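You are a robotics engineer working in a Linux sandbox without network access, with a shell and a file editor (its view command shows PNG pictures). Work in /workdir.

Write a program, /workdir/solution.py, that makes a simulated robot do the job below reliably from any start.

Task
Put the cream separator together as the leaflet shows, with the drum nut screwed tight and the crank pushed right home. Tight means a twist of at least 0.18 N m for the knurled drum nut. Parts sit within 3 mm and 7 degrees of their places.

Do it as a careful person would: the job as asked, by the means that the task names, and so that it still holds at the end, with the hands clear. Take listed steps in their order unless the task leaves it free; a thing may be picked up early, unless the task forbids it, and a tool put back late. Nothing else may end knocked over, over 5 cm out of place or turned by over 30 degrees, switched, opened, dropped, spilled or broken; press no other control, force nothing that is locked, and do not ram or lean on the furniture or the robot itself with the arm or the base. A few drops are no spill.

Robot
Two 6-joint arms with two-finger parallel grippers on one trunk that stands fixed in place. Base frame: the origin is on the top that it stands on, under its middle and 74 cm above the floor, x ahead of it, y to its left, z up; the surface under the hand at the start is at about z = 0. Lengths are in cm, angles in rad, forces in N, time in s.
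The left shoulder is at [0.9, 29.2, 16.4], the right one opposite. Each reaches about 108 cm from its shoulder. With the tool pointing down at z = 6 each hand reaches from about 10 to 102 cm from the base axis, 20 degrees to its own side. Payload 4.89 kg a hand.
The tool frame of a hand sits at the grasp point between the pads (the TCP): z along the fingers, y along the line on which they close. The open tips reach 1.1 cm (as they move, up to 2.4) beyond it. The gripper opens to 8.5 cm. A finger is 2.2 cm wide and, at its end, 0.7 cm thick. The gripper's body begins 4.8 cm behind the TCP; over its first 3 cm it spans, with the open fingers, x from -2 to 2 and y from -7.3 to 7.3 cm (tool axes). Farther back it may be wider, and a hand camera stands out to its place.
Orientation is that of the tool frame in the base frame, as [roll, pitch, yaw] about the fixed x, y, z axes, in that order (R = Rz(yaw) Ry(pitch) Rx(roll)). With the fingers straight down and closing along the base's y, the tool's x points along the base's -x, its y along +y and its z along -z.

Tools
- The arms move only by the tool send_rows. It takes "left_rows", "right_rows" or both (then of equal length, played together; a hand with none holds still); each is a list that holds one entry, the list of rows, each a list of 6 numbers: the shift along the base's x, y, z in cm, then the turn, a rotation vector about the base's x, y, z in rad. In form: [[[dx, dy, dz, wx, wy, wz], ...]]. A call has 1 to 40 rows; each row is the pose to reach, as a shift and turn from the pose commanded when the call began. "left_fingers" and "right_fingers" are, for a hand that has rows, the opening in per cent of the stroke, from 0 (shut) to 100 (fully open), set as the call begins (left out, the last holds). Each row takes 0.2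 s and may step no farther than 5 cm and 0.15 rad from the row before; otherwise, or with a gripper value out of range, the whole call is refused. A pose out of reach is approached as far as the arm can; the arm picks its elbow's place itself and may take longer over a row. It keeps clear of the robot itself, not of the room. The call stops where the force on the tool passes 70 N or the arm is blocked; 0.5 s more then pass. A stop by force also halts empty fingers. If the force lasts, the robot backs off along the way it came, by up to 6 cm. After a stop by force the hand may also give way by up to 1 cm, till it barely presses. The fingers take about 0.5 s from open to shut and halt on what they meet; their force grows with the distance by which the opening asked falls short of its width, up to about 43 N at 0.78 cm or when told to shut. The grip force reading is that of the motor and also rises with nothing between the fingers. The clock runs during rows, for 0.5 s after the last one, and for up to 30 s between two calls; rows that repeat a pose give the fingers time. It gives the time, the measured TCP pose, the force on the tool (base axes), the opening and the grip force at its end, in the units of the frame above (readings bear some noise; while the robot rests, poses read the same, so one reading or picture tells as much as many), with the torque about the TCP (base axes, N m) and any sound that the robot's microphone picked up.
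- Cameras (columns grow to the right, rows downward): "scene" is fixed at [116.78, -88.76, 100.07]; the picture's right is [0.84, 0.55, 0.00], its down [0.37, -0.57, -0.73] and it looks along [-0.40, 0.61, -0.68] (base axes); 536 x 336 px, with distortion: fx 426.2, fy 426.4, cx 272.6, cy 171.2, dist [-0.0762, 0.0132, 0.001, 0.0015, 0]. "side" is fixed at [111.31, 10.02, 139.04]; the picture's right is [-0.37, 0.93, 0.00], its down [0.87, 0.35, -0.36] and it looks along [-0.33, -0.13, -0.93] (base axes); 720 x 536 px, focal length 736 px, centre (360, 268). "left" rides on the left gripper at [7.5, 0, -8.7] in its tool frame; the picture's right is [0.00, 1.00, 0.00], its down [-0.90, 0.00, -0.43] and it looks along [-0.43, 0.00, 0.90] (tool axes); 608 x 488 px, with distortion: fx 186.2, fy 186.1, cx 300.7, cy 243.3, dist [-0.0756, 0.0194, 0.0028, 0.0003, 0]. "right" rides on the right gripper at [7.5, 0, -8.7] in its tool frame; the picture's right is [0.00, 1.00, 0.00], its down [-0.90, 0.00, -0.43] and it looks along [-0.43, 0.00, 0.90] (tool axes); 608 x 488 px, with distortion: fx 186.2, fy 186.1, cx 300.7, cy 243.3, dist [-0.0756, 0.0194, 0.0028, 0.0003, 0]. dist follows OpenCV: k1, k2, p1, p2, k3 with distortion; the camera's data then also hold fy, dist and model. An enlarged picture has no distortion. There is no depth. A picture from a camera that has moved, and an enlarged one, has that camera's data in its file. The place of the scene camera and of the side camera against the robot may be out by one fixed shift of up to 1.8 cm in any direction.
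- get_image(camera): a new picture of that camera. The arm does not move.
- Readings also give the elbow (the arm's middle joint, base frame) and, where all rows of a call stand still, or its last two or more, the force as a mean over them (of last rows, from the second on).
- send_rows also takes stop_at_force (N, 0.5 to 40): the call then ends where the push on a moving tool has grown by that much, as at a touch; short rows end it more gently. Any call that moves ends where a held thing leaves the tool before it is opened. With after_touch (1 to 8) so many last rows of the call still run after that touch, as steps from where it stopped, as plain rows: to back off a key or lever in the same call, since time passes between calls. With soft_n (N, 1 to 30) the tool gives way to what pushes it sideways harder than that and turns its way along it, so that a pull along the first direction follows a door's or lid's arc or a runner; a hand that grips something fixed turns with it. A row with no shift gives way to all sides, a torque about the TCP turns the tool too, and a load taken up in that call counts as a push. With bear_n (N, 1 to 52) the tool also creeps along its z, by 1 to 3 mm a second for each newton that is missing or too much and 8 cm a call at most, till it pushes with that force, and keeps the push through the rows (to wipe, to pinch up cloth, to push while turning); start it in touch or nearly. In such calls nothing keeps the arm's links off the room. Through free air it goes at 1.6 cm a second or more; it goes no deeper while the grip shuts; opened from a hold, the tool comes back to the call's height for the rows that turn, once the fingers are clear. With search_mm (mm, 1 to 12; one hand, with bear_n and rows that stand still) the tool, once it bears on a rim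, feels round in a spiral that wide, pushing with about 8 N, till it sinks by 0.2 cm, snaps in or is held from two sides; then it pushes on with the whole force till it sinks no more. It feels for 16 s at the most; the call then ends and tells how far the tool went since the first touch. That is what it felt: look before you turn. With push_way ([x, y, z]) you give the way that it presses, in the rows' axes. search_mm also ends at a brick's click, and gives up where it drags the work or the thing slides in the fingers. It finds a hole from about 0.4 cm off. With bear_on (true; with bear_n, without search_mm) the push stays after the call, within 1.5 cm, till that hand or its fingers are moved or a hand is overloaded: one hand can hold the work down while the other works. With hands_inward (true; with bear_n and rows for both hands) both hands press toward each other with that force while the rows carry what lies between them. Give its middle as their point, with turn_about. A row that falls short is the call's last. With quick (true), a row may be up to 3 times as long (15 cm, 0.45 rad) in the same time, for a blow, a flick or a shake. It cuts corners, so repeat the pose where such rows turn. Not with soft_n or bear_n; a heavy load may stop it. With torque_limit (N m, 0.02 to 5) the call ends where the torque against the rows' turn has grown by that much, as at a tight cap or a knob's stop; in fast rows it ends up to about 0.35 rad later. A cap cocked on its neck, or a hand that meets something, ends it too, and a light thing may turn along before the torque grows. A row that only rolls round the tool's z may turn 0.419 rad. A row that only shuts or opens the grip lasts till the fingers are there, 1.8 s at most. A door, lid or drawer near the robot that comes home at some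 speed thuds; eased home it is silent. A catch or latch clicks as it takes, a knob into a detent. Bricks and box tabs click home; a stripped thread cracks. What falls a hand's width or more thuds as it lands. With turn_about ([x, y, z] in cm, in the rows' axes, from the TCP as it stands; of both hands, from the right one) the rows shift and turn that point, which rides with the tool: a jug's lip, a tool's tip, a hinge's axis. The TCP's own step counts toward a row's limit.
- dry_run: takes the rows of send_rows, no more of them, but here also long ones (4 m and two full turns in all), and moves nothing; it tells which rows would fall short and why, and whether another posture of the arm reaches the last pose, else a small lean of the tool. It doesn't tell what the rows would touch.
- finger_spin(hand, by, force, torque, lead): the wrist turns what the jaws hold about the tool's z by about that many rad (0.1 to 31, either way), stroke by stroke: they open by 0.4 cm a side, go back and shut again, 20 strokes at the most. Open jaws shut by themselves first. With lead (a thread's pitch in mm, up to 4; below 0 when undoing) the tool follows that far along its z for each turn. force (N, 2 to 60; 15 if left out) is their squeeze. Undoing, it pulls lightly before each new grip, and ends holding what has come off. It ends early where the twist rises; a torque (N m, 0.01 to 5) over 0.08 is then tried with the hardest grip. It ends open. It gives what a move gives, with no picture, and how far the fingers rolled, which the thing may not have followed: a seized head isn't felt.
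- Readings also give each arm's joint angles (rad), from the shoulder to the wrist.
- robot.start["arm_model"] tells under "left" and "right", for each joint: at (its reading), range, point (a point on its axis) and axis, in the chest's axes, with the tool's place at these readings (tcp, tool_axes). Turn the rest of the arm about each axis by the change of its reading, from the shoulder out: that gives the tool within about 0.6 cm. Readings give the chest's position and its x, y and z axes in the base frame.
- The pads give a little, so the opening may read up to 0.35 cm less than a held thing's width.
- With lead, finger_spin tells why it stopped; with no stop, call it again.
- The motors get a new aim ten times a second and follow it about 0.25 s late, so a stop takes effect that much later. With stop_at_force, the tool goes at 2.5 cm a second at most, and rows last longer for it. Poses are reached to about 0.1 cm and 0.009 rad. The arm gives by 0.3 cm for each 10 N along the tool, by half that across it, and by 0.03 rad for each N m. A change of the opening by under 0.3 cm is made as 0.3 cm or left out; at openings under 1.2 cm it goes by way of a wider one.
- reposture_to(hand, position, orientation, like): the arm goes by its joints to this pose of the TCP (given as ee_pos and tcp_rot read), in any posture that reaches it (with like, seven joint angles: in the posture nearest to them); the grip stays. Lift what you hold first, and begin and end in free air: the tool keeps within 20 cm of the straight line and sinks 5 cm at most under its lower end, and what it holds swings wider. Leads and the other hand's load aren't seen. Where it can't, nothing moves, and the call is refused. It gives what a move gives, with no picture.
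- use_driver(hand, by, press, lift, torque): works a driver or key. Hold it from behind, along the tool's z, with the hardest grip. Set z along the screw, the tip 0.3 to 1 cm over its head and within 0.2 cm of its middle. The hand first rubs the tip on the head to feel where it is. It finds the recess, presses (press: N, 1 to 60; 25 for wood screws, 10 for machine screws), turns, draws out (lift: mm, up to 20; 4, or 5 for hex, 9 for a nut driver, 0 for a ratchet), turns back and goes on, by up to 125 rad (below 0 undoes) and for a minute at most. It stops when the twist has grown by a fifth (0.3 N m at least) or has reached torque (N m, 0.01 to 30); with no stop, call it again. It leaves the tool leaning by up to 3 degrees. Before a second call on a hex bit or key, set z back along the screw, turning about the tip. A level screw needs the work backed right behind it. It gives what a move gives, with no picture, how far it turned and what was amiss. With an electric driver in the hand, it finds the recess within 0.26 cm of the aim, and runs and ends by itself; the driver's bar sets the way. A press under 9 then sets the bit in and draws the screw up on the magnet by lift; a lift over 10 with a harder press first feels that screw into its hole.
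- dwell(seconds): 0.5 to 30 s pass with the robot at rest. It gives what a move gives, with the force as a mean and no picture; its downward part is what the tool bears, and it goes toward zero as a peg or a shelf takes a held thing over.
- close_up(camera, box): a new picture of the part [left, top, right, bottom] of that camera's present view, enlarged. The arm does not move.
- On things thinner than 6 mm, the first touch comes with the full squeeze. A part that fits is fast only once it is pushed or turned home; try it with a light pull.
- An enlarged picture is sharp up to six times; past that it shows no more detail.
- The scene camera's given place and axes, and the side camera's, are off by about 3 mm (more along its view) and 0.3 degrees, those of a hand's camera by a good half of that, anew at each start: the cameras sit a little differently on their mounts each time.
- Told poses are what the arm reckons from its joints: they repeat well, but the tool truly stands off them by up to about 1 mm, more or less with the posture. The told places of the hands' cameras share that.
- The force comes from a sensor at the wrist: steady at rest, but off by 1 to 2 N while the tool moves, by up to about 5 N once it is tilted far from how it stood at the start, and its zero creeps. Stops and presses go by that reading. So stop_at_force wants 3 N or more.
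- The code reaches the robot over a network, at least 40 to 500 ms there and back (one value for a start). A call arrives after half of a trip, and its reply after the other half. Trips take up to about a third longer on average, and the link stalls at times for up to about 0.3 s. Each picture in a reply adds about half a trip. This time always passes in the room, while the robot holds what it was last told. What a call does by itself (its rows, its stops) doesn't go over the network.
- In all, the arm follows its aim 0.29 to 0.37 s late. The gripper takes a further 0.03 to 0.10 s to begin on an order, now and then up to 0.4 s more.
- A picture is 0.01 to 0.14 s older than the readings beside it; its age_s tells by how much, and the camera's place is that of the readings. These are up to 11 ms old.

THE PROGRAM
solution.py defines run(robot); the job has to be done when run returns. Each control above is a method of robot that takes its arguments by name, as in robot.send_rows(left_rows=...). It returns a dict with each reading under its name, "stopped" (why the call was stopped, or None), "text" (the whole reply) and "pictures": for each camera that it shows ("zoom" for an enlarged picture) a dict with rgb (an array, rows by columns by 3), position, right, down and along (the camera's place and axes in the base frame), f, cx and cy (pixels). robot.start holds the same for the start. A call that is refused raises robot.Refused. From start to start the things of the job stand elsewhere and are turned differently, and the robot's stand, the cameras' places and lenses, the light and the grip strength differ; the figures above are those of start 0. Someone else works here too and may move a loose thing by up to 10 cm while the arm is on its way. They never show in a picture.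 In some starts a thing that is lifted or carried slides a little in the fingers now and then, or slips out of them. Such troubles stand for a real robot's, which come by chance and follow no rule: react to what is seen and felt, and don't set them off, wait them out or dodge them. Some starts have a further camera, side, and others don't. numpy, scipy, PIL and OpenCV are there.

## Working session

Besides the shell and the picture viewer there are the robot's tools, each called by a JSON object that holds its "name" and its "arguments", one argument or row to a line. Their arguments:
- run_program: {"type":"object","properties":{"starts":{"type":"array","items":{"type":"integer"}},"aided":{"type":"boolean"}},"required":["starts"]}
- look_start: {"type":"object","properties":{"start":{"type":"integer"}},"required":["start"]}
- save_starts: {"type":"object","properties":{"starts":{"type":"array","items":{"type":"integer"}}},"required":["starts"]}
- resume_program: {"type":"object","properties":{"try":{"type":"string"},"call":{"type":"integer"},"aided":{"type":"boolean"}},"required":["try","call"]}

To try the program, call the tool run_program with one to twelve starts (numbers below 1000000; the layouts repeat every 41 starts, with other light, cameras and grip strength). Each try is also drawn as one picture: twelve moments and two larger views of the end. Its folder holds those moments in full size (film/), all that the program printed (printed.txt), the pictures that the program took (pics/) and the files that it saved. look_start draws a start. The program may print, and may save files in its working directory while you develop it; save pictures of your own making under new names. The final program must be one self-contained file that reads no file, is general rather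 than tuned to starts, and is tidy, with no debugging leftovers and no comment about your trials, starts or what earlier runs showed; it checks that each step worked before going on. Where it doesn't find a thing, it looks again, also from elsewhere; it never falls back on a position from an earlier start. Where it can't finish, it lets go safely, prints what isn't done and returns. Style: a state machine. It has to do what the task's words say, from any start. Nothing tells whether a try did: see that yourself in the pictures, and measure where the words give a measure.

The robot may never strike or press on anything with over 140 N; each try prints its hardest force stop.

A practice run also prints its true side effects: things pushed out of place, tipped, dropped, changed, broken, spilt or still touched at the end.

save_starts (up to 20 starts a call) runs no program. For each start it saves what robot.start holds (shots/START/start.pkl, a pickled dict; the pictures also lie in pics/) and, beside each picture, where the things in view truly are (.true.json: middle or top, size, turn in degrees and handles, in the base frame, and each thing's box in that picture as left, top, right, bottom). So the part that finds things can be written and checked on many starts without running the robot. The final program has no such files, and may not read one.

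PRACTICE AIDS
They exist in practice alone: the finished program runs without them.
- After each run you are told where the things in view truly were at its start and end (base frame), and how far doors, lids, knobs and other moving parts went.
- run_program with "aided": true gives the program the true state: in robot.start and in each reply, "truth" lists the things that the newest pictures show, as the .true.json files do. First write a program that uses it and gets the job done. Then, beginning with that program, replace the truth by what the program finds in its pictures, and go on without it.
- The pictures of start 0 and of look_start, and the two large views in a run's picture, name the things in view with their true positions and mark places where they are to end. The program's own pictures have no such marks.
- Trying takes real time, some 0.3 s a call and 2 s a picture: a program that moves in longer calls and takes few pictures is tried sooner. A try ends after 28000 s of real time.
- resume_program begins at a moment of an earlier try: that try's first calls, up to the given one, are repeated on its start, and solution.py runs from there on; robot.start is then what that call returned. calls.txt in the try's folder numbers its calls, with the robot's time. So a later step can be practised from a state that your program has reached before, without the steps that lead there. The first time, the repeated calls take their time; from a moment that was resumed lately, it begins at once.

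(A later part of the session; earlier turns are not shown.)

```bash
cd /workdir/dev; cat g_plan.py
```

```text
# ---------------------------------------------------------------- planning

STEEPEST = np.radians(76)  # the tool's greatest lean from the vertical


class Space:
    """The room that the things and the other arm leave to a hand."""

    def __init__(self, hand, other_arm, other_joints, things):
        self.hand, self.arm = hand, hand.arm
        self.slabs = [(thing.pose, thing.shape.pieces[0]) for thing in things if thing.part in (tray, mat)]
        clouds = [thing.points[thing.shape.points[:, 2] > 1] if thing.part in (tray, mat) else thing.points
                  for thing in things if thing.part is not leaflet]
        solid = np.vstack([*clouds, -100 * Z])
        paper = np.vstack([*[thing.points[::3] for thing in things if thing.part is leaflet], -100 * Z])
        self.points = np.vstack([solid, paper])
        self.tree, self.solid, self.paper = cKDTree(self.points), cKDTree(solid), cKDTree(paper)
        self.other, self.other_radii = other_arm.links(other_joints)
        hand_points = other_arm.chain(other_joints)[2](gripper(8.5).points[::100])
        self.other = np.vstack([self.other, hand_points])
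        self.other_radii = np.r_[self.other_radii, np.ones(len(hand_points))]

    def floor(self, points, margin=0.3):
        """The height of the bench, the tray or the mat under each point."""
        height = np.zeros(len(points))
        for pose, slab in self.slabs:
            local = pose.inv()(points)[:, :2]
            inside = ((local > slab.low[:2] - margin) & (local < slab.high[:2] + margin)).all(axis=1)
            height[inside] = slab.high[2]
        return height

    def headroom(self, points):
        """How far the lowest of these points is over what lies under it."""
        low = points[points[:, 2] < points[:, 2].min() + 1]
        return float((low[:, 2] - self.floor(low)).min())

    def gripper_room(self, tool, opening):
        """The least distance from the gripper to a thing, up to 1."""
        shape = gripper(opening)
        near = tool.inv()(self.points[self.tree.query_ball_point(tool(shape.middle), shape.radius + 1)])
        near = near[((near > shape.hull.min(axis=0) - 1) & (near < shape.hull.max(axis=0) + 1)).all(axis=1)]
        return float(shape.distance(Pose(), near).min(initial=1.0))

    def room(self, points):
        """The least distance from these points to a thing, the bench or the other arm, up to 3."""
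        things = self.tree.query(points, distance_upper_bound=3)[0].min()
        arm = (np.linalg.norm(points[::12, None] - self.other, axis=2) - self.other_radii).min() - 3
        return min(things, self.headroom(points), arm, 3.0)

    def arm_room(self, joints):
        """The least room round the arm's links, and how far the upper arm, if it stands steep, brushes the leaflet aside."""
        middles, radii = self.arm.links(joints)
        other = (np.linalg.norm(middles[:, None] - self.other, axis=2) - self.other_radii).min(axis=1) - 3
        paper, steep = self.paper.query(middles)[0] - 0.5, (radii >= 5) & (joints[1] < 0.6)
        room = np.min([self.solid.query(middles)[0], other, middles[:, 2] - 0.8, np.where(steep, np.inf, paper)], axis=0)
        return float((room - radii).min()), float(np.max(radii - paper, initial=0, where=steep))

    def posture(self, tool, shifts, sweep=0.0):
        """The joints for a pose that the arm can take and leave by these shifts, and what the posture costs; or None."""
        joints = self.arm.solve(tool)
        if joints is None or joints[5] + sweep > self.arm.high[5] - 0.1:
            return None
        shifted = [self.arm.solve(tool.shifted(shift), joints) for shift in shifts]
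        if any(other is None for other in shifted):
            return None
        rooms, brushes = zip(*[self.arm_room(other) for other in [joints, *shifted]])
        spare = np.minimum(joints - self.arm.low, self.arm.high - joints).min()
        stretch = crowding(joints[2] - 0.35, 0.5) + crowding(abs(np.sin(joints[4])) - 0.3, 0.3)
        cost = crowding(min(rooms), 4) + 1.2 * max(brushes) + crowding(spare, 0.5) + stretch
        return (joints, cost) if min(rooms) > 1.0 and max(brushes) < 7 else None


def crowding(room, wanted):
    """What it costs to have less room than wanted."""
    return 3 * np.maximum(1 - room / wanted, 0) ** 2


def lean_of(tool):
    return np.pi - tool.tilt


class Plan:
    """A pose for a hand's tool and what it costs, with the joints for it, the grip and the thing's pose in the tool."""

    def __init__(self, cost, hand, tool, joints, grip=None, hold=None):
        self.cost, self.hand, self.tool, self.joints, self.grip, self.hold = cost, hand, tool, joints, grip, hold


def plan_release(space, grip, hold, poses, back, joints, sweep=0.0, good=0.0):
    """The best of these poses in which to let a held thing go. It comes to them from back (a vector) away."""
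    tools = [pose @ hold.inv() for pose in poses]
    start, best = space.arm.chain(joints)[2], None
    tools.sort(key=lambda tool: np.linalg.norm(rotvec_of(tool.R @ start.R.T)))
    for tool in tools:
        if lean_of(tool) > STEEPEST or space.headroom(tool(gripper(grip.open).hull)) < 0.05:
            continue
        posture = space.posture(tool, [back + 2 * Z, 5 * grip.way_out(tool)], sweep)
        if posture is None:
            continue
        cost = posture[1] + 0.08 * np.abs(posture[0] - joints).sum() + 0.3 * lean_of(tool)
        if best and cost >= best.cost:
            continue
        shifts = [0.3 * unit(back), 0.35 * back, 0.7 * back, back, 3 * grip.way_out(tool)]
        room = min(space.gripper_room(tool.shifted(shift), grip.open) for shift in shifts)
        cost += crowding(room, 0.5)
        if room > 0.08 and (best is None or cost < best.cost):
            best = Plan(cost, space.hand, tool, posture[0], grip, hold)
            if cost < good:
                break
    return best


def plan_seating(space, grip, hold, step, machine, joints, good=0.0):
    """How to bring a held part to its place on the machine (a pose). One that is to be turned is held end on."""
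    if step.sweep and hold.axis[2] > -0.99:
        return None
    drop = step.drop + grip.drop
    seat = machine @ step.seat.shifted(step.way * drop)
    poses = [seat @ Pose(R=turn(Z * yaw)) for yaw in np.arange(0, FULL - 0.01, step.part.period or np.pi / 8)]
    return plan_release(space, grip, hold, poses, machine.R @ step.way * (step.travel - drop), joints, step.sweep, good)


def plan_push(space, point, way, back):
    """How to push with the shut fingers' tips on a point, against the level direction way, from back away."""
    tips, plans = gripper(0.0).points[gripper(0.0).points[:, 2] > tip_reach(0.0) - 0.1], []
    for lean, aside, roll in itertools.product((0.3, 0.6, 0.9), (0, 0.6, -0.6, 1.2, -1.2), range(4)):
        tool = Pose(R=turn(Z * (heading(way) + aside)) @ turn(Y * lean) @ DOWN @ turn(Z * roll * np.pi / 2))
        depth = tool(tips) @ way
        tool = tool.shifted(point - tool(tips)[depth < depth.min() + 0.05].mean(axis=0))
        posture = space.posture(tool, [way * back, way * back + 2 * Z])
        if posture and space.gripper_room(tool.shifted(way * 0.5), 0.0) > 0.6:
            moves = 0.1 * np.abs(posture[0] - space.hand.joints).sum()
            plans.append(Plan(posture[1] + abs(lean - 0.6) + abs(aside) + 0.3 * (roll % 2) + moves, space.hand, tool, posture[0]))
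    return min(plans, key=lambda plan: plan.cost, default=None)


def plan_drag(space, thing, bench, shunned):
    """How to set the shut fingers on a thing, and the level direction in which it has most room; or None.

    Directions like a shunned one count for less.
    """
    points, inward = thing.points, unit(np.r_[bench.mean(axis=0) - thing.middle[:2], 0])

    def freedom(way):
        room = sum(space.tree.query(points[::3] + way * d, distance_upper_bound=2)[0].clip(0, 2).min() for d in (1, 2.5, 4))
        return room + way @ inward - 2 * sum(way @ other > 0.7 for other in shunned)

    way = max((level(angle) for angle in np.arange(12) * FULL / 12), key=freedom)
    aim, plans = thing.middle + 0.3 * thing.shape.radius * way, []
    for point in sorted(points[::max(len(points) // 60, 1)], key=lambda point: np.linalg.norm((point - aim)[:2])):
        top = points[np.linalg.norm((points - point)[:, :2], axis=1) < 1.0, 2].max()
        for yaw in np.arange(-3, 5) * np.pi / 4:
            tool = pointing_down(np.r_[point[:2], top + tip_reach(0.0)], yaw)
            own = gripper(0.0).distance(tool.shifted(Z * 0.6), points).min()
            posture = own > 0.2 and space.gripper_room(tool, 0.0) > 0.3 and space.posture(tool, [4 * Z, 4 * way])
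            if posture:
                room = min(space.gripper_room(tool.shifted(way * d), 0.0) for d in (0, 2, 4))
                plans.append(Plan(posture[1] + crowding(room, 1) + 0.1 * abs(yaw), space.hand, tool, posture[0]))
        if plans:
            return min(plans, key=lambda plan: plan.cost), way
    return None


def free_spots(space, thing, bench):
    """A few flat places with room for this thing, each with its cost. bench gives two corners of the bench's top."""
    reach = min(thing.shape.radius, 4)
    spots = np.stack(np.meshgrid(*[np.arange(low + reach + 2, high - reach - 2, 1.5) for low, high in bench.T], [0.0]), -1).reshape(-1, 3)
    spots[:, 2] = space.floor(spots, reach)
    room = cKDTree(space.points[:, :2]).query(spots[:, :2])[0] - reach
    usable = (room > 0.8) & (spots[:, 2] == space.floor(spots, -reach))
    overhead, brink = space.tree.query(spots + 18 * Z)[0], np.abs(spots[:, None, :2] - bench).min(axis=(1, 2))
    costs = (0.02 * np.linalg.norm(spots - thing.middle, axis=1) + 0.5 * (crowding(room, 7) + crowding(overhead, 22))
             + crowding(brink, 14) + crowding(spots[:, 0] - bench[0, 0], 25))
    chosen = []
    for i in np.flatnonzero(usable)[np.argsort(costs[usable])]:
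        if len(chosen) < 8 and all(np.linalg.norm(spots[i] - other) > 9 for other, _ in chosen):
            chosen.append((spots[i], costs[i]))
    return chosen


def grasps(thing, grips):
    """The poses of the tool that may take a thing as it lies, each with its cost and grip."""
    pose = thing.pose
    if thing.part.period == 0 and pose.tilt > 0.05:
        pose = pose @ Pose(R=turn(Z * heading(np.cross(pose.R.T @ Z, Z))))
    for grip in grips:
        for cost, local in grip.holds:
            tool = pose @ local
            if lean_of(tool) < STEEPEST - 0.08 and abs(tool.R[2, 1]) < 0.45:
                yield cost + lean_of(tool) ** 2 + 2 * abs(tool.R[2, 1]), tool, grip


def plan_grasp(space, thing, tool, grip):
    """The plan to take a thing with the tool at this pose, or None if there is no room for it."""
    out = grip.way_out(tool)
    if min(space.headroom(tool(gripper(w).hull)) for w in (grip.open, grip.width)) < 0.04:
        return None
    if min(gripper(grip.open).distance(tool.shifted(out * d), thing.points).min() for d in (0, 1, 2.5)) < 0.03:
        return None
    room = min(space.gripper_room(tool.shifted(shift), grip.open) for shift in (0 * out, 2 * out, 4 * out, 2.5 * Z))
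    posture = space.posture(tool, [6 * Z, 6 * out]) if room > 0.12 else None
    if posture is None:
        return None
    cost = crowding(room, 1.0) + posture[1] + 0.05 * abs(posture[0][5] - space.hand.joints[5])
    return Plan(cost, space.hand, tool, posture[0], grip, tool.inv() @ thing.pose)


class Handling:
    """A search for a cheap chain of grasps and set-downs that brings a part to its place on the machine.

    Each branch is a generator that yields what it expects the whole chain to cost before it does more work; the
    branch that expects least goes on.
    """

    DETOUR = 8.0  # what a set-down and a new grasp cost
    FAIR = 1.5  # a set-down or a later grasp that costs less than this is followed up at once

    def __init__(self, spaces, step, machine, axes, spots):
        self.spaces, self.step, self.part, self.machine, self.spots = spaces, step, step.part, machine, spots
        self.queue, self.order, self.visited, self.seatings, self.places = [], itertools.count(), set(), {}, {}
        self.chain, self.cost = None, np.inf
        self.rests = [*self.part.rests, *([] if self.part.at_rest(axes) else [axes])]  # it may be moved as it lies
        self.followed = [0] * len(self.rests)  # set-downs that led nowhere so far make more of their kind wait
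        self.aside = None  # some way to put the part down

    def advance(self, branch):
        expected = next(branch, None)
        if expected is not None:
            heapq.heappush(self.queue, (expected, next(self.order), branch))

    def solve(self):
        """The first plan of the chain, or None."""
        for _ in range(150000):
            if self.queue and not self.chain:
                self.advance(heapq.heappop(self.queue)[2])
        return self.chain and self.chain[0]

    def key(self, label, pose):
        return (label, *np.round(np.r_[pose.p, pose.axis, pose.R[:, 0] * bool(self.part.period)], 2))

    def seating(self, space, grip, hold):
        """What it costs to bring the part to its place, held like this."""
        key = self.key(space, hold)
        if key not in self.seatings:
            plan = plan_seating(space, grip, hold, self.step, self.machine, space.hand.joints, good=0.5)
            self.seatings[key] = plan.cost if plan else np.inf
        return self.seatings[key]

    def onward(self, lying, spaces, limit):
        """The least that it costs, up to limit, to take the part as it lies and bring it straight to its place.

        The grasp is tried in each of spaces; with none, it only has to clear the ground.
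        """
        for cost, tool, grip in sorted(grasps(lying, self.part.grips), key=lambda grasp: grasp[0]):
            if cost < limit and tool(gripper(grip.open).hull)[:, 2].min() > lying.bottom:
                for space in self.spaces:
                    total = cost + self.seating(space, grip, tool.inv() @ lying.pose)
                    if total < limit and space in spaces:
                        plan = plan_grasp(space, lying, tool, grip)
                        total += max(plan.cost - self.FAIR, 0) if plan else np.inf
                    limit = min(limit, total)
        return limit

    def outlooks(self):
        """For each of the part's rests, the least that it costs to go on from there."""
        least = [self.onward(Thing(self.part, resting(self.part.shape, R)), (), 2 * self.DETOUR) for R in self.rests]
        return np.minimum(least, min(least) + self.DETOUR)

    def take(self, space, thing, grips, cost=0.0, chain=(), shunned=()):
        """Adds the ways to take a thing with one hand. Those like a shunned pose of the tool cost more."""
        for more, tool, grip in grasps(thing, grips):
            more += 1.5 * sum(np.trace(tool.R @ other.R.T) > 2.75 for other in shunned)
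            self.advance(self.grasp(space, thing, tool, grip, cost + more, chain))

    def grasp(self, space, thing, tool, grip, cost, chain):
        yield cost
        hold = tool.inv() @ thing.pose
        seating = self.seating(space, grip, hold)
        ahead = seating if seating < np.inf else self.DETOUR + min(self.outlooks)
        yield cost + ahead
        plan = self.key(space, hold) not in self.visited and plan_grasp(space, thing, tool, grip)
        if plan:
            cost, chain = cost + plan.cost - self.FAIR * bool(chain), (*chain, plan)
            yield cost + ahead - 0.25
            if seating < np.inf:
                self.chain, self.cost = chain, cost + seating
            else:
                self.put(space, grip, plan.hold, cost, chain)

    def put(self, space, grip, hold, cost=0.0, chain=()):
        """Adds the ways to put the held part down in one of its rests. It may topple the last of the way."""
        if self.key(space, hold) in self.visited:
            return
        self.visited.add(self.key(space, hold))
        for rank, rest in enumerate(self.rests):
            if not self.part.period:
                rest = rest @ turn(Z * (heading(-rest[2]) - heading(hold.R[2])))
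            fingers, rights = rest @ hold.R[2], self.part.rights * (rest[2, 2] > 0.99)
            lean = np.arccos(np.clip(-fingers[2], -1, 1))
            for topple in {max(lean - limit, 0) for limit in np.radians([58, 70]) if lean - limit <= rights}:
                R = turn(unit(np.cross(fingers, -Z)) * topple) @ rest
                for (spot, more), yaw in itertools.product(self.spots, np.arange(12) * FULL / 12):
                    more += self.DETOUR + 3 * topple + 5 * max(lean - topple - 1.02, 0)
                    held, lying = (resting(self.part.shape, turn(Z * yaw) @ axes, gap) for axes, gap in ((R, 0.15), (rest, 0)))
                    held, lying = (pose.shifted(spot - pose(self.part.shape.middle) * [1, 1, 0]) for pose in (held, lying))
                    self.advance(self.release(space, grip, hold, rank, held, lying, cost + more, chain))

    def release(self, space, grip, hold, rank, held, lying, cost, chain):
        yield cost + self.outlooks[rank]
        place = self.key(rank, lying)
        if place not in self.places:
            thing = Thing(self.part, lying)
            clear = space.tree.query(thing.points[::3], distance_upper_bound=1)[0].min() > 0.8
            self.places[place] = self.onward(thing, self.spaces, min(self.outlooks) + self.DETOUR) if clear else None
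        ahead, charged = self.places[place], -1
        if ahead is None:
            return
        while charged < self.followed[rank] and place not in self.visited:
            charged = self.followed[rank]
            yield cost + ahead + 0.5 * charged
        joints = chain[-1].joints if chain else space.hand.joints
        plan = place not in self.visited and plan_release(space, grip, hold, [held], 3 * Z, joints)
        if plan:
            cost, self.aside = cost + plan.cost - self.FAIR, self.aside or plan
            yield cost + ahead + 0.5 * charged
            if place not in self.visited:
                self.visited.add(place)
                self.followed[rank] += 1
                for taker in self.spaces:
                    self.take(taker, Thing(self.part, lying), self.part.grips, cost + 0.5 * (taker is not space), (*chain, plan))


def plan_route(space, goal, opening, joints=None):
    """Legs that take the hand, and what it holds, up, across and down to goal by the lowest clear way; or None.

    Where no straight way across is clear, it goes round.
    """
    hand, arm = space.hand, space.arm
    joints = arm.solve(goal, joints)
    if joints is None:
        return None
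    allowed = max(space.arm_room(end)[1] for end in (hand.joints, joints)) + 0.5
    body = gripper(max(opening, hand.opening)).points[::7]
    if hand.held:
        body = np.vstack([body, hand.hold(hand.held.shape.points[::3])])

    def corners(pose, seed):
        for rise in (0, 2, 4.5, 8, 12, 17, 23, 30):
            corner = pose.shifted(Z * rise)
            seed = arm.solve(corner, seed)
            if seed is None or (rise and space.arm_room(seed)[0] < 0):
                return
            if space.room(corner(body)) > 0.5:
                yield rise, corner, seed

    def across(first, last):
        (_, a, from_joints), (_, b, to_joints) = first, last
        count = int(max(np.linalg.norm(b.p - a.p) / 2, np.abs(to_joints - from_joints).max() / 0.15)) + 2
        between = np.linspace(from_joints, to_joints, count + 1)[1:-1]
        poses = [arm.chain(joints)[2] for joints in between]
        for i in sorted(range(len(poses)), key=lambda i: (i % 4, abs(i - count / 2))):
            from_ends = min(np.linalg.norm(poses[i].p - end.p) + 8 * np.linalg.norm(rotvec_of(poses[i].R @ end.R.T))
                            for end in (a, b))
            room, brush = space.arm_room(between[i])
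            if space.room(poses[i](body)) < min(0.4 + 0.3 * from_ends, 2) or room < 0.3 or brush > allowed:
                return None
        return [*poses, b]

    def detours(pairs):
        chance = np.random.default_rng(0)
        for spread in np.linspace(0.1, 0.6, 400 if pairs else 0):
            first, last = pairs[chance.integers(len(pairs))]
            via = first[2] + chance.uniform(0.2, 0.8) * (last[2] - first[2]) + chance.normal(0, spread, 6) * [1, 1, 1, 1, 0.5, 0.5]
            pose = arm.chain(via)[2]
            if lean_of(pose) < STEEPEST and arm.solve(pose, via) is not None and space.room(pose(body)) > 2.5:
                yield first, (0, pose, via), last

    pairs = sorted(itertools.product(corners(hand.pose, hand.joints), corners(goal, joints)), key=lambda pair: pair[0][0] + pair[1][0])
    for stops in itertools.chain(pairs, detours(pairs)):
        paths = list(itertools.takewhile(bool, itertools.starmap(across, zip(stops, stops[1:]))))
        if len(paths) == len(stops) - 1:
            return [stops[0][1]] * (stops[0][0] > 0) + paths + [goal] * (stops[-1][0] > 0)
    return None
```

```bash
cd /workdir/dev; cat c_vis.py b_table.py
```

```text
# ------------------------------------------------------------------ vision

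class View:
    """An enlarged picture (these have no distortion) and the place of its camera."""

    def __init__(self, picture, correction=None, known=None):
        self.rgb = np.ascontiguousarray(picture["rgb"])
        right, along = unit(picture["right"]), unit(picture["along"])
        right = unit(right - along * (right @ along))
        self.camera = Pose(picture["position"], np.c_[right, np.cross(along, right), along])
        if correction is not None:
            self.camera = self.camera @ correction
        self.f, self.centre = float(picture["f"]), np.array([picture["cx"], picture["cy"]], float) - PIXEL_MIDDLE
        self.size = np.array(self.rgb.shape[1::-1])
        self.known = np.ones(self.rgb.shape[:2], bool) if known is None else known
        self.blinds = []  # shapes and poses that hide a part of the picture

    def tone(self):
        return cv2.GaussianBlur(cv2.sqrt(self.rgb + np.float32(8)), (0, 0), 0.8)

    def grain(self):
        slope = np.linalg.norm(self.tone[::4, 2::4] - self.tone[::4, :-2:4], axis=2) / 2
        return float(np.quantile(np.r_[slope[self.known[::4, 2::4]], 1], 0.4)) + 0.02

    @property
    def eye(self):
        return self.camera.p

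    def project(self, points):
        q = (np.asarray(points, float) - self.camera.p) @ self.camera.R
        return self.centre + self.f * q[..., :2] / np.maximum(q[..., 2:], 1e-3)

    def rays(self, pixels):
        q = (np.asarray(pixels, float) - self.centre) / self.f
        return np.concatenate([q, np.ones_like(q[..., :1])], -1) @ self.camera.R.T

    def on_plane(self, pixels, height):
        rays = self.rays(pixels)
        return self.eye + rays * (height - self.eye[2]) / rays[..., 2:]

    def scale(self, point):
        """Pixels to the cm at this point."""
        return self.f / max((point - self.eye) @ self.camera.axis, 1.0)

    def shows(self, pixels, margin=3):
        inside = ((pixels >= margin) & (pixels <= self.size - 1 - margin)).all(axis=-1)
        column, row = np.moveaxis(np.clip(pixels, 0, self.size - 1).astype(int), -1, 0)
        return inside & self.known[row, column]

    def sample(self, image, pixels):
        pixels = np.asarray(pixels, np.float32)
        flat = pixels.reshape(len(pixels), -1, 2)
        values = cv2.remap(image, flat, None, cv2.INTER_LINEAR, borderMode=cv2.BORDER_REPLICATE)
        return values.reshape(pixels.shape[:-1] + image.shape[2:])

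    def edge_profiles(self, pixels, normals, reach):
        """How clear an edge is (0 to 1) at each whole step of -reach..reach pixels along the normals."""
        along = normals[:, ::-1] * [1, -1]
        grid = (pixels[:, None, None] + np.arange(-reach - 2, reach + 3)[:, None, None] * normals[:, None, None]
                + np.array([-2.0, 0.0, 2.0])[:, None] * along[:, None, None])
        tone = self.sample(self.tone, grid)
        mean = tone.mean(axis=2)
        across = np.linalg.norm(mean[:, 2:] - mean[:, :-2], axis=2) / 2
        lengthwise = np.linalg.norm(tone[:, 1:-1, 2] - tone[:, 1:-1, 0], axis=2) / 4
        before, here, after = across[:, :-2], across[:, 1:-1], across[:, 2:]
        peak = (here > before) & (here >= after)
        offset = np.arange(-reach, reach + 1) + 0.5 * (after - before) / np.maximum(2 * here - before - after, 1e-6) * peak
        strength = np.maximum(here - 1.5 * lengthwise[:, 1:-1] - self.grain, 0)
        return offset, peak * strength / (strength + 2.5 * self.grain)


PIXEL_MIDDLE = 0.5


class Fit:
    """A shape's pose, with the share of its edges that the pictures confirm."""

    def __init__(self, pose, support=0.0, count=0):
        self.pose, self.support, self.count = pose, support, count


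def seen_edges(shape, pose, view, others):
    return shape.edges(pose, view.eye, max(6.0 / view.scale(pose(shape.middle)), 0.12), [*view.blinds, *others])


def edge_terms(shape, pose, view, blur, model):
    """Pairs a shape's edges with the picture's: world points, pixel normals, offsets, weights and matches."""
    scale = view.scale(pose(shape.middle))
    points, ways = model
    world = pose(points)
    pixels = view.project(world)
    normals = unit(view.project(world + 0.01 * ways @ pose.R.T) - pixels)[:, ::-1] * [1, -1]
    inside = view.shows(pixels)
    if inside.sum() < 4:
        return None
    world, pixels, normals = world[inside], pixels[inside], normals[inside]
    sigma = max(blur * scale, 0.9)
    offset, clear = view.edge_profiles(pixels, normals, int(np.ceil(2.5 * sigma)))
    like = clear * np.exp(-0.5 * (offset / sigma) ** 2)
    total = like.sum(axis=1)
    return world, normals, (like * offset).sum(axis=1) / (total + 1e-9), total / (total + 0.25) / sigma ** 2, like.max(axis=1)


def pixel_slopes(view, world, normals):
    """How far each point's image moves along its normal for a shift of the point."""
    q = (world - view.eye) @ view.camera.R
    slopes = np.c_[normals, -(normals * q[:, :2]).sum(axis=1) / q[:, 2]] * (view.f / q[:, 2:])
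    return slopes @ view.camera.R.T


def fit_shape(shape, pose, views, free, others=(), blurs=(0.2, 0.1, 0.05, 0.025), frame=np.eye(3)):
    """Moves a shape till its edges lie on those of the pictures.

    free gives how far the pose is in doubt: three shifts and three turns in the axes of frame.
    """
    start, free = pose, np.asarray(free, float)
    support, count = 0.0, 0
    for blur in blurs:
        models = [seen_edges(shape, pose, view, others) for view in views]
        for _ in range(6):
            drift = np.r_[(pose.p - start.p) @ frame, rotvec_of(pose.R @ start.R.T) @ frame] / np.maximum(free, 1e-9)
            H, g, likes = np.eye(6), -drift * (free > 0), [np.zeros(0)]
            for view, model in zip(views, models):
                terms = edge_terms(shape, pose, view, blur, model)
                if terms:
                    world, normals, offset, weight, like = terms
                    slopes = pixel_slopes(view, world, normals)
                    J = np.c_[slopes @ frame, np.cross(world - pose.p, slopes) @ frame] * free
                    H, g = H + 0.25 * (J.T * weight) @ J, g + 0.25 * J.T @ (weight * offset)
                    likes.append(like)
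            step = 1.4 * np.linalg.solve(H, g) * free
            pose = pose.shifted(frame @ step[:3]).turned(turn(frame @ step[3:]))
            likes = np.concatenate(likes)
            support, count = float(likes.mean()) if len(likes) else 0.0, len(likes)
            if np.linalg.norm(step[:3]) + shape.radius * np.linalg.norm(step[3:]) < 0.04 * blur:
                break
    return Fit(pose, support, count)


def calibrate(shape, pose, views):
    """Finds how a hand's camera truly sits on its mount, from views of one thing that stands level."""
    free = np.array([0.5, 0.5, 0.03, 0, 0, 0.05, 0.2, 0.2, 0.3, 0.004, 0.004, 0.004])
    told, total, correction = [view.camera for view in views], np.zeros(12), Pose()
    for blur in np.repeat([0.25, 0.15, 0.08, 0.04, 0.025], 4):
        H, g = np.eye(12), -total
        for view in views:
            terms = edge_terms(shape, pose, view, blur, seen_edges(shape, pose, view, ()))
            if terms:
                world, normals, offset, weight, _ = terms
                slopes, R = pixel_slopes(view, world, normals), view.camera.R
                J = np.c_[slopes, np.cross(world - pose.p, slopes), -slopes @ R, -np.cross(world - view.eye, slopes) @ R]
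                H, g = H + 0.02 * ((J * free).T * weight) @ (J * free), g + 0.02 * (J * free).T @ (weight * offset)
        step = np.linalg.solve(H, g)
        total, step = total + step, step * free
        pose, correction = pose.shifted(step[:3]).turned(turn(step[3:6])), correction @ Pose(step[6:9], turn(step[9:]))
        for view, camera in zip(views, told):
            view.camera = camera @ correction
    return pose, correction



class Grip:
    """A way to hold a part: the point between the pads, and the part's width there.

    The fingers close along the x of frame (the part's own, if left out). They and the point are turned about its z
    by one of spins, and lean about the closing line to either side by one of leans. bites tell where on the pads
    the point may lie: how far from their middle line and from their ends. gap is the room left on each side when
    they are open, ask the opening that is asked to hold the part. The hand comes and goes along its fingers, unless
    the grip is plumb. Fingers that stand out under the part let it go short of its place, by drop.
    """

    def __init__(self, point, width, bites, leans=(0,), spins=range(0, 180, 15), gap=0.5, ask=0.0, cost=0.0,
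                 frame=Pose(), plumb=False, drop=0.0):
        self.point, self.width, self.frame, self.plumb = np.array(point, float), width, frame, plumb
        self.bites = sorted({(side * aside, deep) for aside, deep in bites for side in (-1, 1)})
        self.leans, self.spins = np.radians(np.union1d(leans, np.negative(leans))), np.radians(spins)
        self.open, self.ask, self.cost, self.drop = min(width + 2 * gap, 8.5), ask, cost, drop

    def way_out(self, tool):
        return Z if self.plumb else -tool.axis

    def holds(self):
        """Each pose of the tool in the part's frame, with what it costs."""
        found = []
        for spin, lean, flip, (aside, deep) in itertools.product(self.spins, self.leans, (1, -1), self.bites):
            R = turn(Z * spin) @ turn(X * lean) @ np.c_[flip * Y, flip * X, -Z]
            tool = Pose(turn(Z * spin) @ self.point - R @ [aside, 0, tip_reach(self.width) - deep], R)
            found.append((self.cost + abs(lean) + 0.4 * abs(aside), self.frame @ tool))
        return found


class Part:
    """A kind of thing: its shape and colour, how it is wont to rest, and its grips.

    tilts are its turns about its own x as it is wont to lie, rests the turns in which to put it down, best first.
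    From a tilt of up to rights it falls upright by itself. period is the turn about its axis that leaves it looking
    the same (0 for a turned part). A thing with a round core is found by that core first.
    """

    def __init__(self, name, shape, colour="plain", grips=(), count=1, tilts=(0,), rests=(np.eye(3),), rights=0,
                 period=0.0, cored=False):
        self.name, self.shape, self.colour, self.grips, self.count = name, shape, colour, grips, count
        self.tilts, self.rests, self.rights, self.period = np.radians(tilts), rests, np.radians(rights), period
        self.core = Shape(shape.pieces[0]) if cored else None

    def at_rest(self, R):
        """Whether the part lies in one of its rests with these axes."""
        return any(R[2] @ rest[2] > 0.97 if self.period else abs(R[2, 2] - rest[2, 2]) < 0.03 for rest in self.rests)


FULL = 2 * np.pi
SLANTS = (15, 30, 45, 55, 65, 80, 95, 110, 125)
LYING = turn(X * np.pi / 2)
ON_SOCKET = turn(-Y * np.arctan2(4.85, 1.5))  # the crank stands on its socket's mouth and its arm's end
CORNERS = [(0, 0.8), (0.55, 0.55), (0.8, 0.3)]


def by_tube(height):
    """The grip on a spout's tube, which leaves it at this height."""
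    return Grip((0, 0, 2.9), 1.3, CORNERS[:2], (20, 35, 50, 70, 90), range(0, 180, 30), cost=3,
                frame=Pose((4.2, 0, height), swing(Z, (4.95, 0, -0.55))))


stand = Part("stand", STAND, "any", period=FULL, cored=True)
tray = Part("tray", TRAY, period=FULL)
mat = Part("mat", MAT, period=np.pi)
leaflet = Part("leaflet", LEAFLET, period=FULL)
tub = Part("tub", TUB, period=np.pi)
pedestal = Part("pedestal", PEDESTAL)
FIXTURES = [tray, mat, leaflet, tub, pedestal]

drum = Part("drum bottom", DRUM, tilts=(0, 40, 107), rights=15, grips=[
    Grip((0, 0, 8.3), 1.2, [(0, 1.5)]), Grip((0, 0, 5.5), 1.2, CORNERS[:2], SLANTS, cost=0.5),
    Grip((0, 0, 1.65), 6.2, CORNERS[:2], SLANTS[2:], cost=2)])
WALL = dict(point=(2.82, 0, 0.06), width=0.5, bites=[(1.1, 0)], leans=(45,), gap=0.4, plumb=True, drop=0.4)
seal = Part("seal", SEAL, "red", grips=[Grip(**WALL, spins=range(0, 360, 30))])
RAISED_WALL = [Grip(**WALL, spins=(0,)), Grip(**WALL, spins=(-15, 15), cost=0.5)]
ON_RIM = [Grip((3.42, 0, 0.5), 0, [(0, 0)], spins=(0,), gap=0), Grip((0, 3.82, 0.5), 0, [(0, 0)], spins=(-90,), gap=0)]
distributor = Part("distributor", DISTRIBUTOR, rights=40, grips=[
    Grip((0, 0, 3.5), 1.7, [(0, 1.2)]), Grip((0, 0, 3.0), 1.7, CORNERS, SLANTS, cost=0.5)])
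BY_RIM = Grip((0, 0, 0), 5.2, CORNERS, (0, *SLANTS), cost=2, drop=0.55)
disc = Part("cone disc", DISC, count=7, rights=70, grips=[
    Grip((0, 0, 0), 5.2, [(0, 0.78)], drop=0.55), Grip((0, 0, 1.35), 2.6, [(0, 0.4)], ask=2.2, cost=1), BY_RIM])
brass_cone = Part("brass cone", BRASS_CONE, "brass", rights=65, grips=[Grip((0, 0, 1.85), 2.0, [(0, 0.35)]), BY_RIM])
hood = Part("hood", HOOD, rights=40, grips=[
    Grip((0, 0, 3.2), 6.0, [(0, 1.0)]), Grip((0, 0, 5.9), 3.0, [(0, 0.35)], cost=1),
    Grip((0, 0, 3.0), 6.0, [(0, 0.8)], SLANTS, cost=1)])
nut = Part("drum nut", NUT, "brass", rights=55, grips=[
    Grip((0, 0, 0.6), 2.9, [(0, 0.35)]), Grip((0, 0, 0.55), 2.9, CORNERS[1:], SLANTS[:6], cost=2)])
steel_spout = Part("steel spout", STEEL_SPOUT, rights=50, period=FULL, cored=True, grips=[
    Grip((0, 0, 5.35), 7.9, [(0, 0.28)]), by_tube(3.5)])
cream_spout = Part("cream spout", CREAM_SPOUT, rights=50, period=FULL, cored=True, grips=[
    Grip((0, 0, 5.45), 4.85, [(0, 0.5)]), Grip((0, 0, 5.45), 4.85, CORNERS[2:], SLANTS[:5], cost=2), by_tube(2.6)])
chamber = Part("float chamber", CHAMBER, rights=45, grips=[Grip((0, 0, 2.2), 5.8, [(0, 0.8)], (0, *SLANTS))])
milk_float = Part("float", FLOAT, rights=70, grips=[
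    Grip((0, 0, 1.55), 1.2, [(0, 0.38)], gap=0.3), Grip((0, 0, 0.5), 4.4, CORNERS, (0, *SLANTS), cost=2)])
tank = Part("tank", TANK, rights=70, grips=[
    Grip((0, 0, 2.0), 1.8, [(0, 0.7)]), Grip((0, 0, 2.0), 1.8, CORNERS[1:2], (15, 30), cost=1),
    Grip((0, 0, 0.3), 6.7, CORNERS[2:], (110, 125), cost=2)])
stopper = Part("stopper", STOPPER, "dark", tilts=(90,), rests=[LYING], period=np.pi, grips=[
    Grip((0, 0, 6.9), 3.4, [(0, 0.45), (0.75, 0.35), (0.8, 0.25)], (0, *SLANTS[:-1]), (0,), gap=0.4),
    *[Grip((0, 0, z), 1.0, [(0, 0.35), (0.8, 0.25)], SLANTS[:-1], (0,), gap=0.4, cost=0.5) for z in (2.5, 3.5, 4.5)],
    Grip((0, 0, 6.9), 1.14, [(0, 0.5)], spins=(90,), cost=0.3)])
crank = Part("crank", CRANK, "red", tilts=(90, -90), rests=[ON_SOCKET, LYING, LYING.T], period=FULL, grips=[
    Grip((0, -1.4, 0), 2.0, [(0, 0.7)], range(10, 65, 10), (90,)),
    *[Grip((1.95, 0, z), 0.9, [(0.7, 0.4), (0.4, 0.6)], (45, 55, 65), (0,), gap=0.35, cost=1) for z in (-2.3, -2.7)],
    *[Grip((0, 0, z), 2.0, CORNERS[:2], range(30, 155, 15), (0,), frame=Pose((2.4, 0, -5), ALONG_X)) for z in (2.0, 3.0)],
    Grip((1.2, 0, 0), 2.4, CORNERS[:2], range(45, 140, 15), (0,), cost=1)])
PARTS = [drum, seal, distributor, disc, brass_cone, hood, nut, steel_spout, cream_spout, chamber, milk_float, tank,
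         stopper, crank]
REVERSIBLE = [seal, nut]  # either way up


class Step:
    """One step of the leaflet: where a part sits in the stand's frame, and how it gets there.

    It comes along way from a distance of travel, takes hold at a distance of mouth and is let go at a distance of
    drop. It is then pressed with press, and the wrist must be free to turn clockwise by sweep.
    """

    def __init__(self, part, place, travel, mouth, yaw=0.0, way=Z, drop=0.0, press=0.0, sweep=0.0):
        self.part, self.seat = part, upright(place, np.radians(yaw))
        self.travel, self.mouth, self.way, self.drop, self.press, self.sweep = travel, mouth, way, drop, press, sweep


SHAFT_TOP = 15.6  # of the seated drum bottom


def over_shaft(part, height, mouth=SHAFT_TOP, **how):
    return Step(part, Z * height, SHAFT_TOP + 0.7 - height, mouth - height, **how)


STEPS = [
    Step(drum, Z * 5.8, 1.8, 0.9, sweep=2.0),
    over_shaft(seal, 7.6),
    over_shaft(distributor, 8.0),
    *[over_shaft(disc, 8.1 + 0.5 * k, 11.4, drop=0.3 * (k == 0)) for k in range(disc.count)],
    over_shaft(brass_cone, 11.6, 14.35),
    over_shaft(hood, 8.0, 9.45, press=10),
    over_shaft(nut, 14.35, drop=0.9, sweep=4.0),
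    Step(steel_spout, Z * 5.9, 10.5, 0.7, yaw=195, press=8),
    Step(cream_spout, Z * 11.0, 5.4, 0.7, yaw=280, press=8),
    Step(chamber, Z * 16.1, 1.6, 0.7, press=8),
    Step(milk_float, Z * 17.1, 3.0, 2.3),
    Step(tank, Z * 18.6, 1.8, 0.8, press=8),
    Step(stopper, Z * 19.6, 2.6, 1.6, press=5),
    Step(crank, (8.8, 0, SHAFT_LEVEL), 3.0, 2.1, way=X, drop=1.2)]
```

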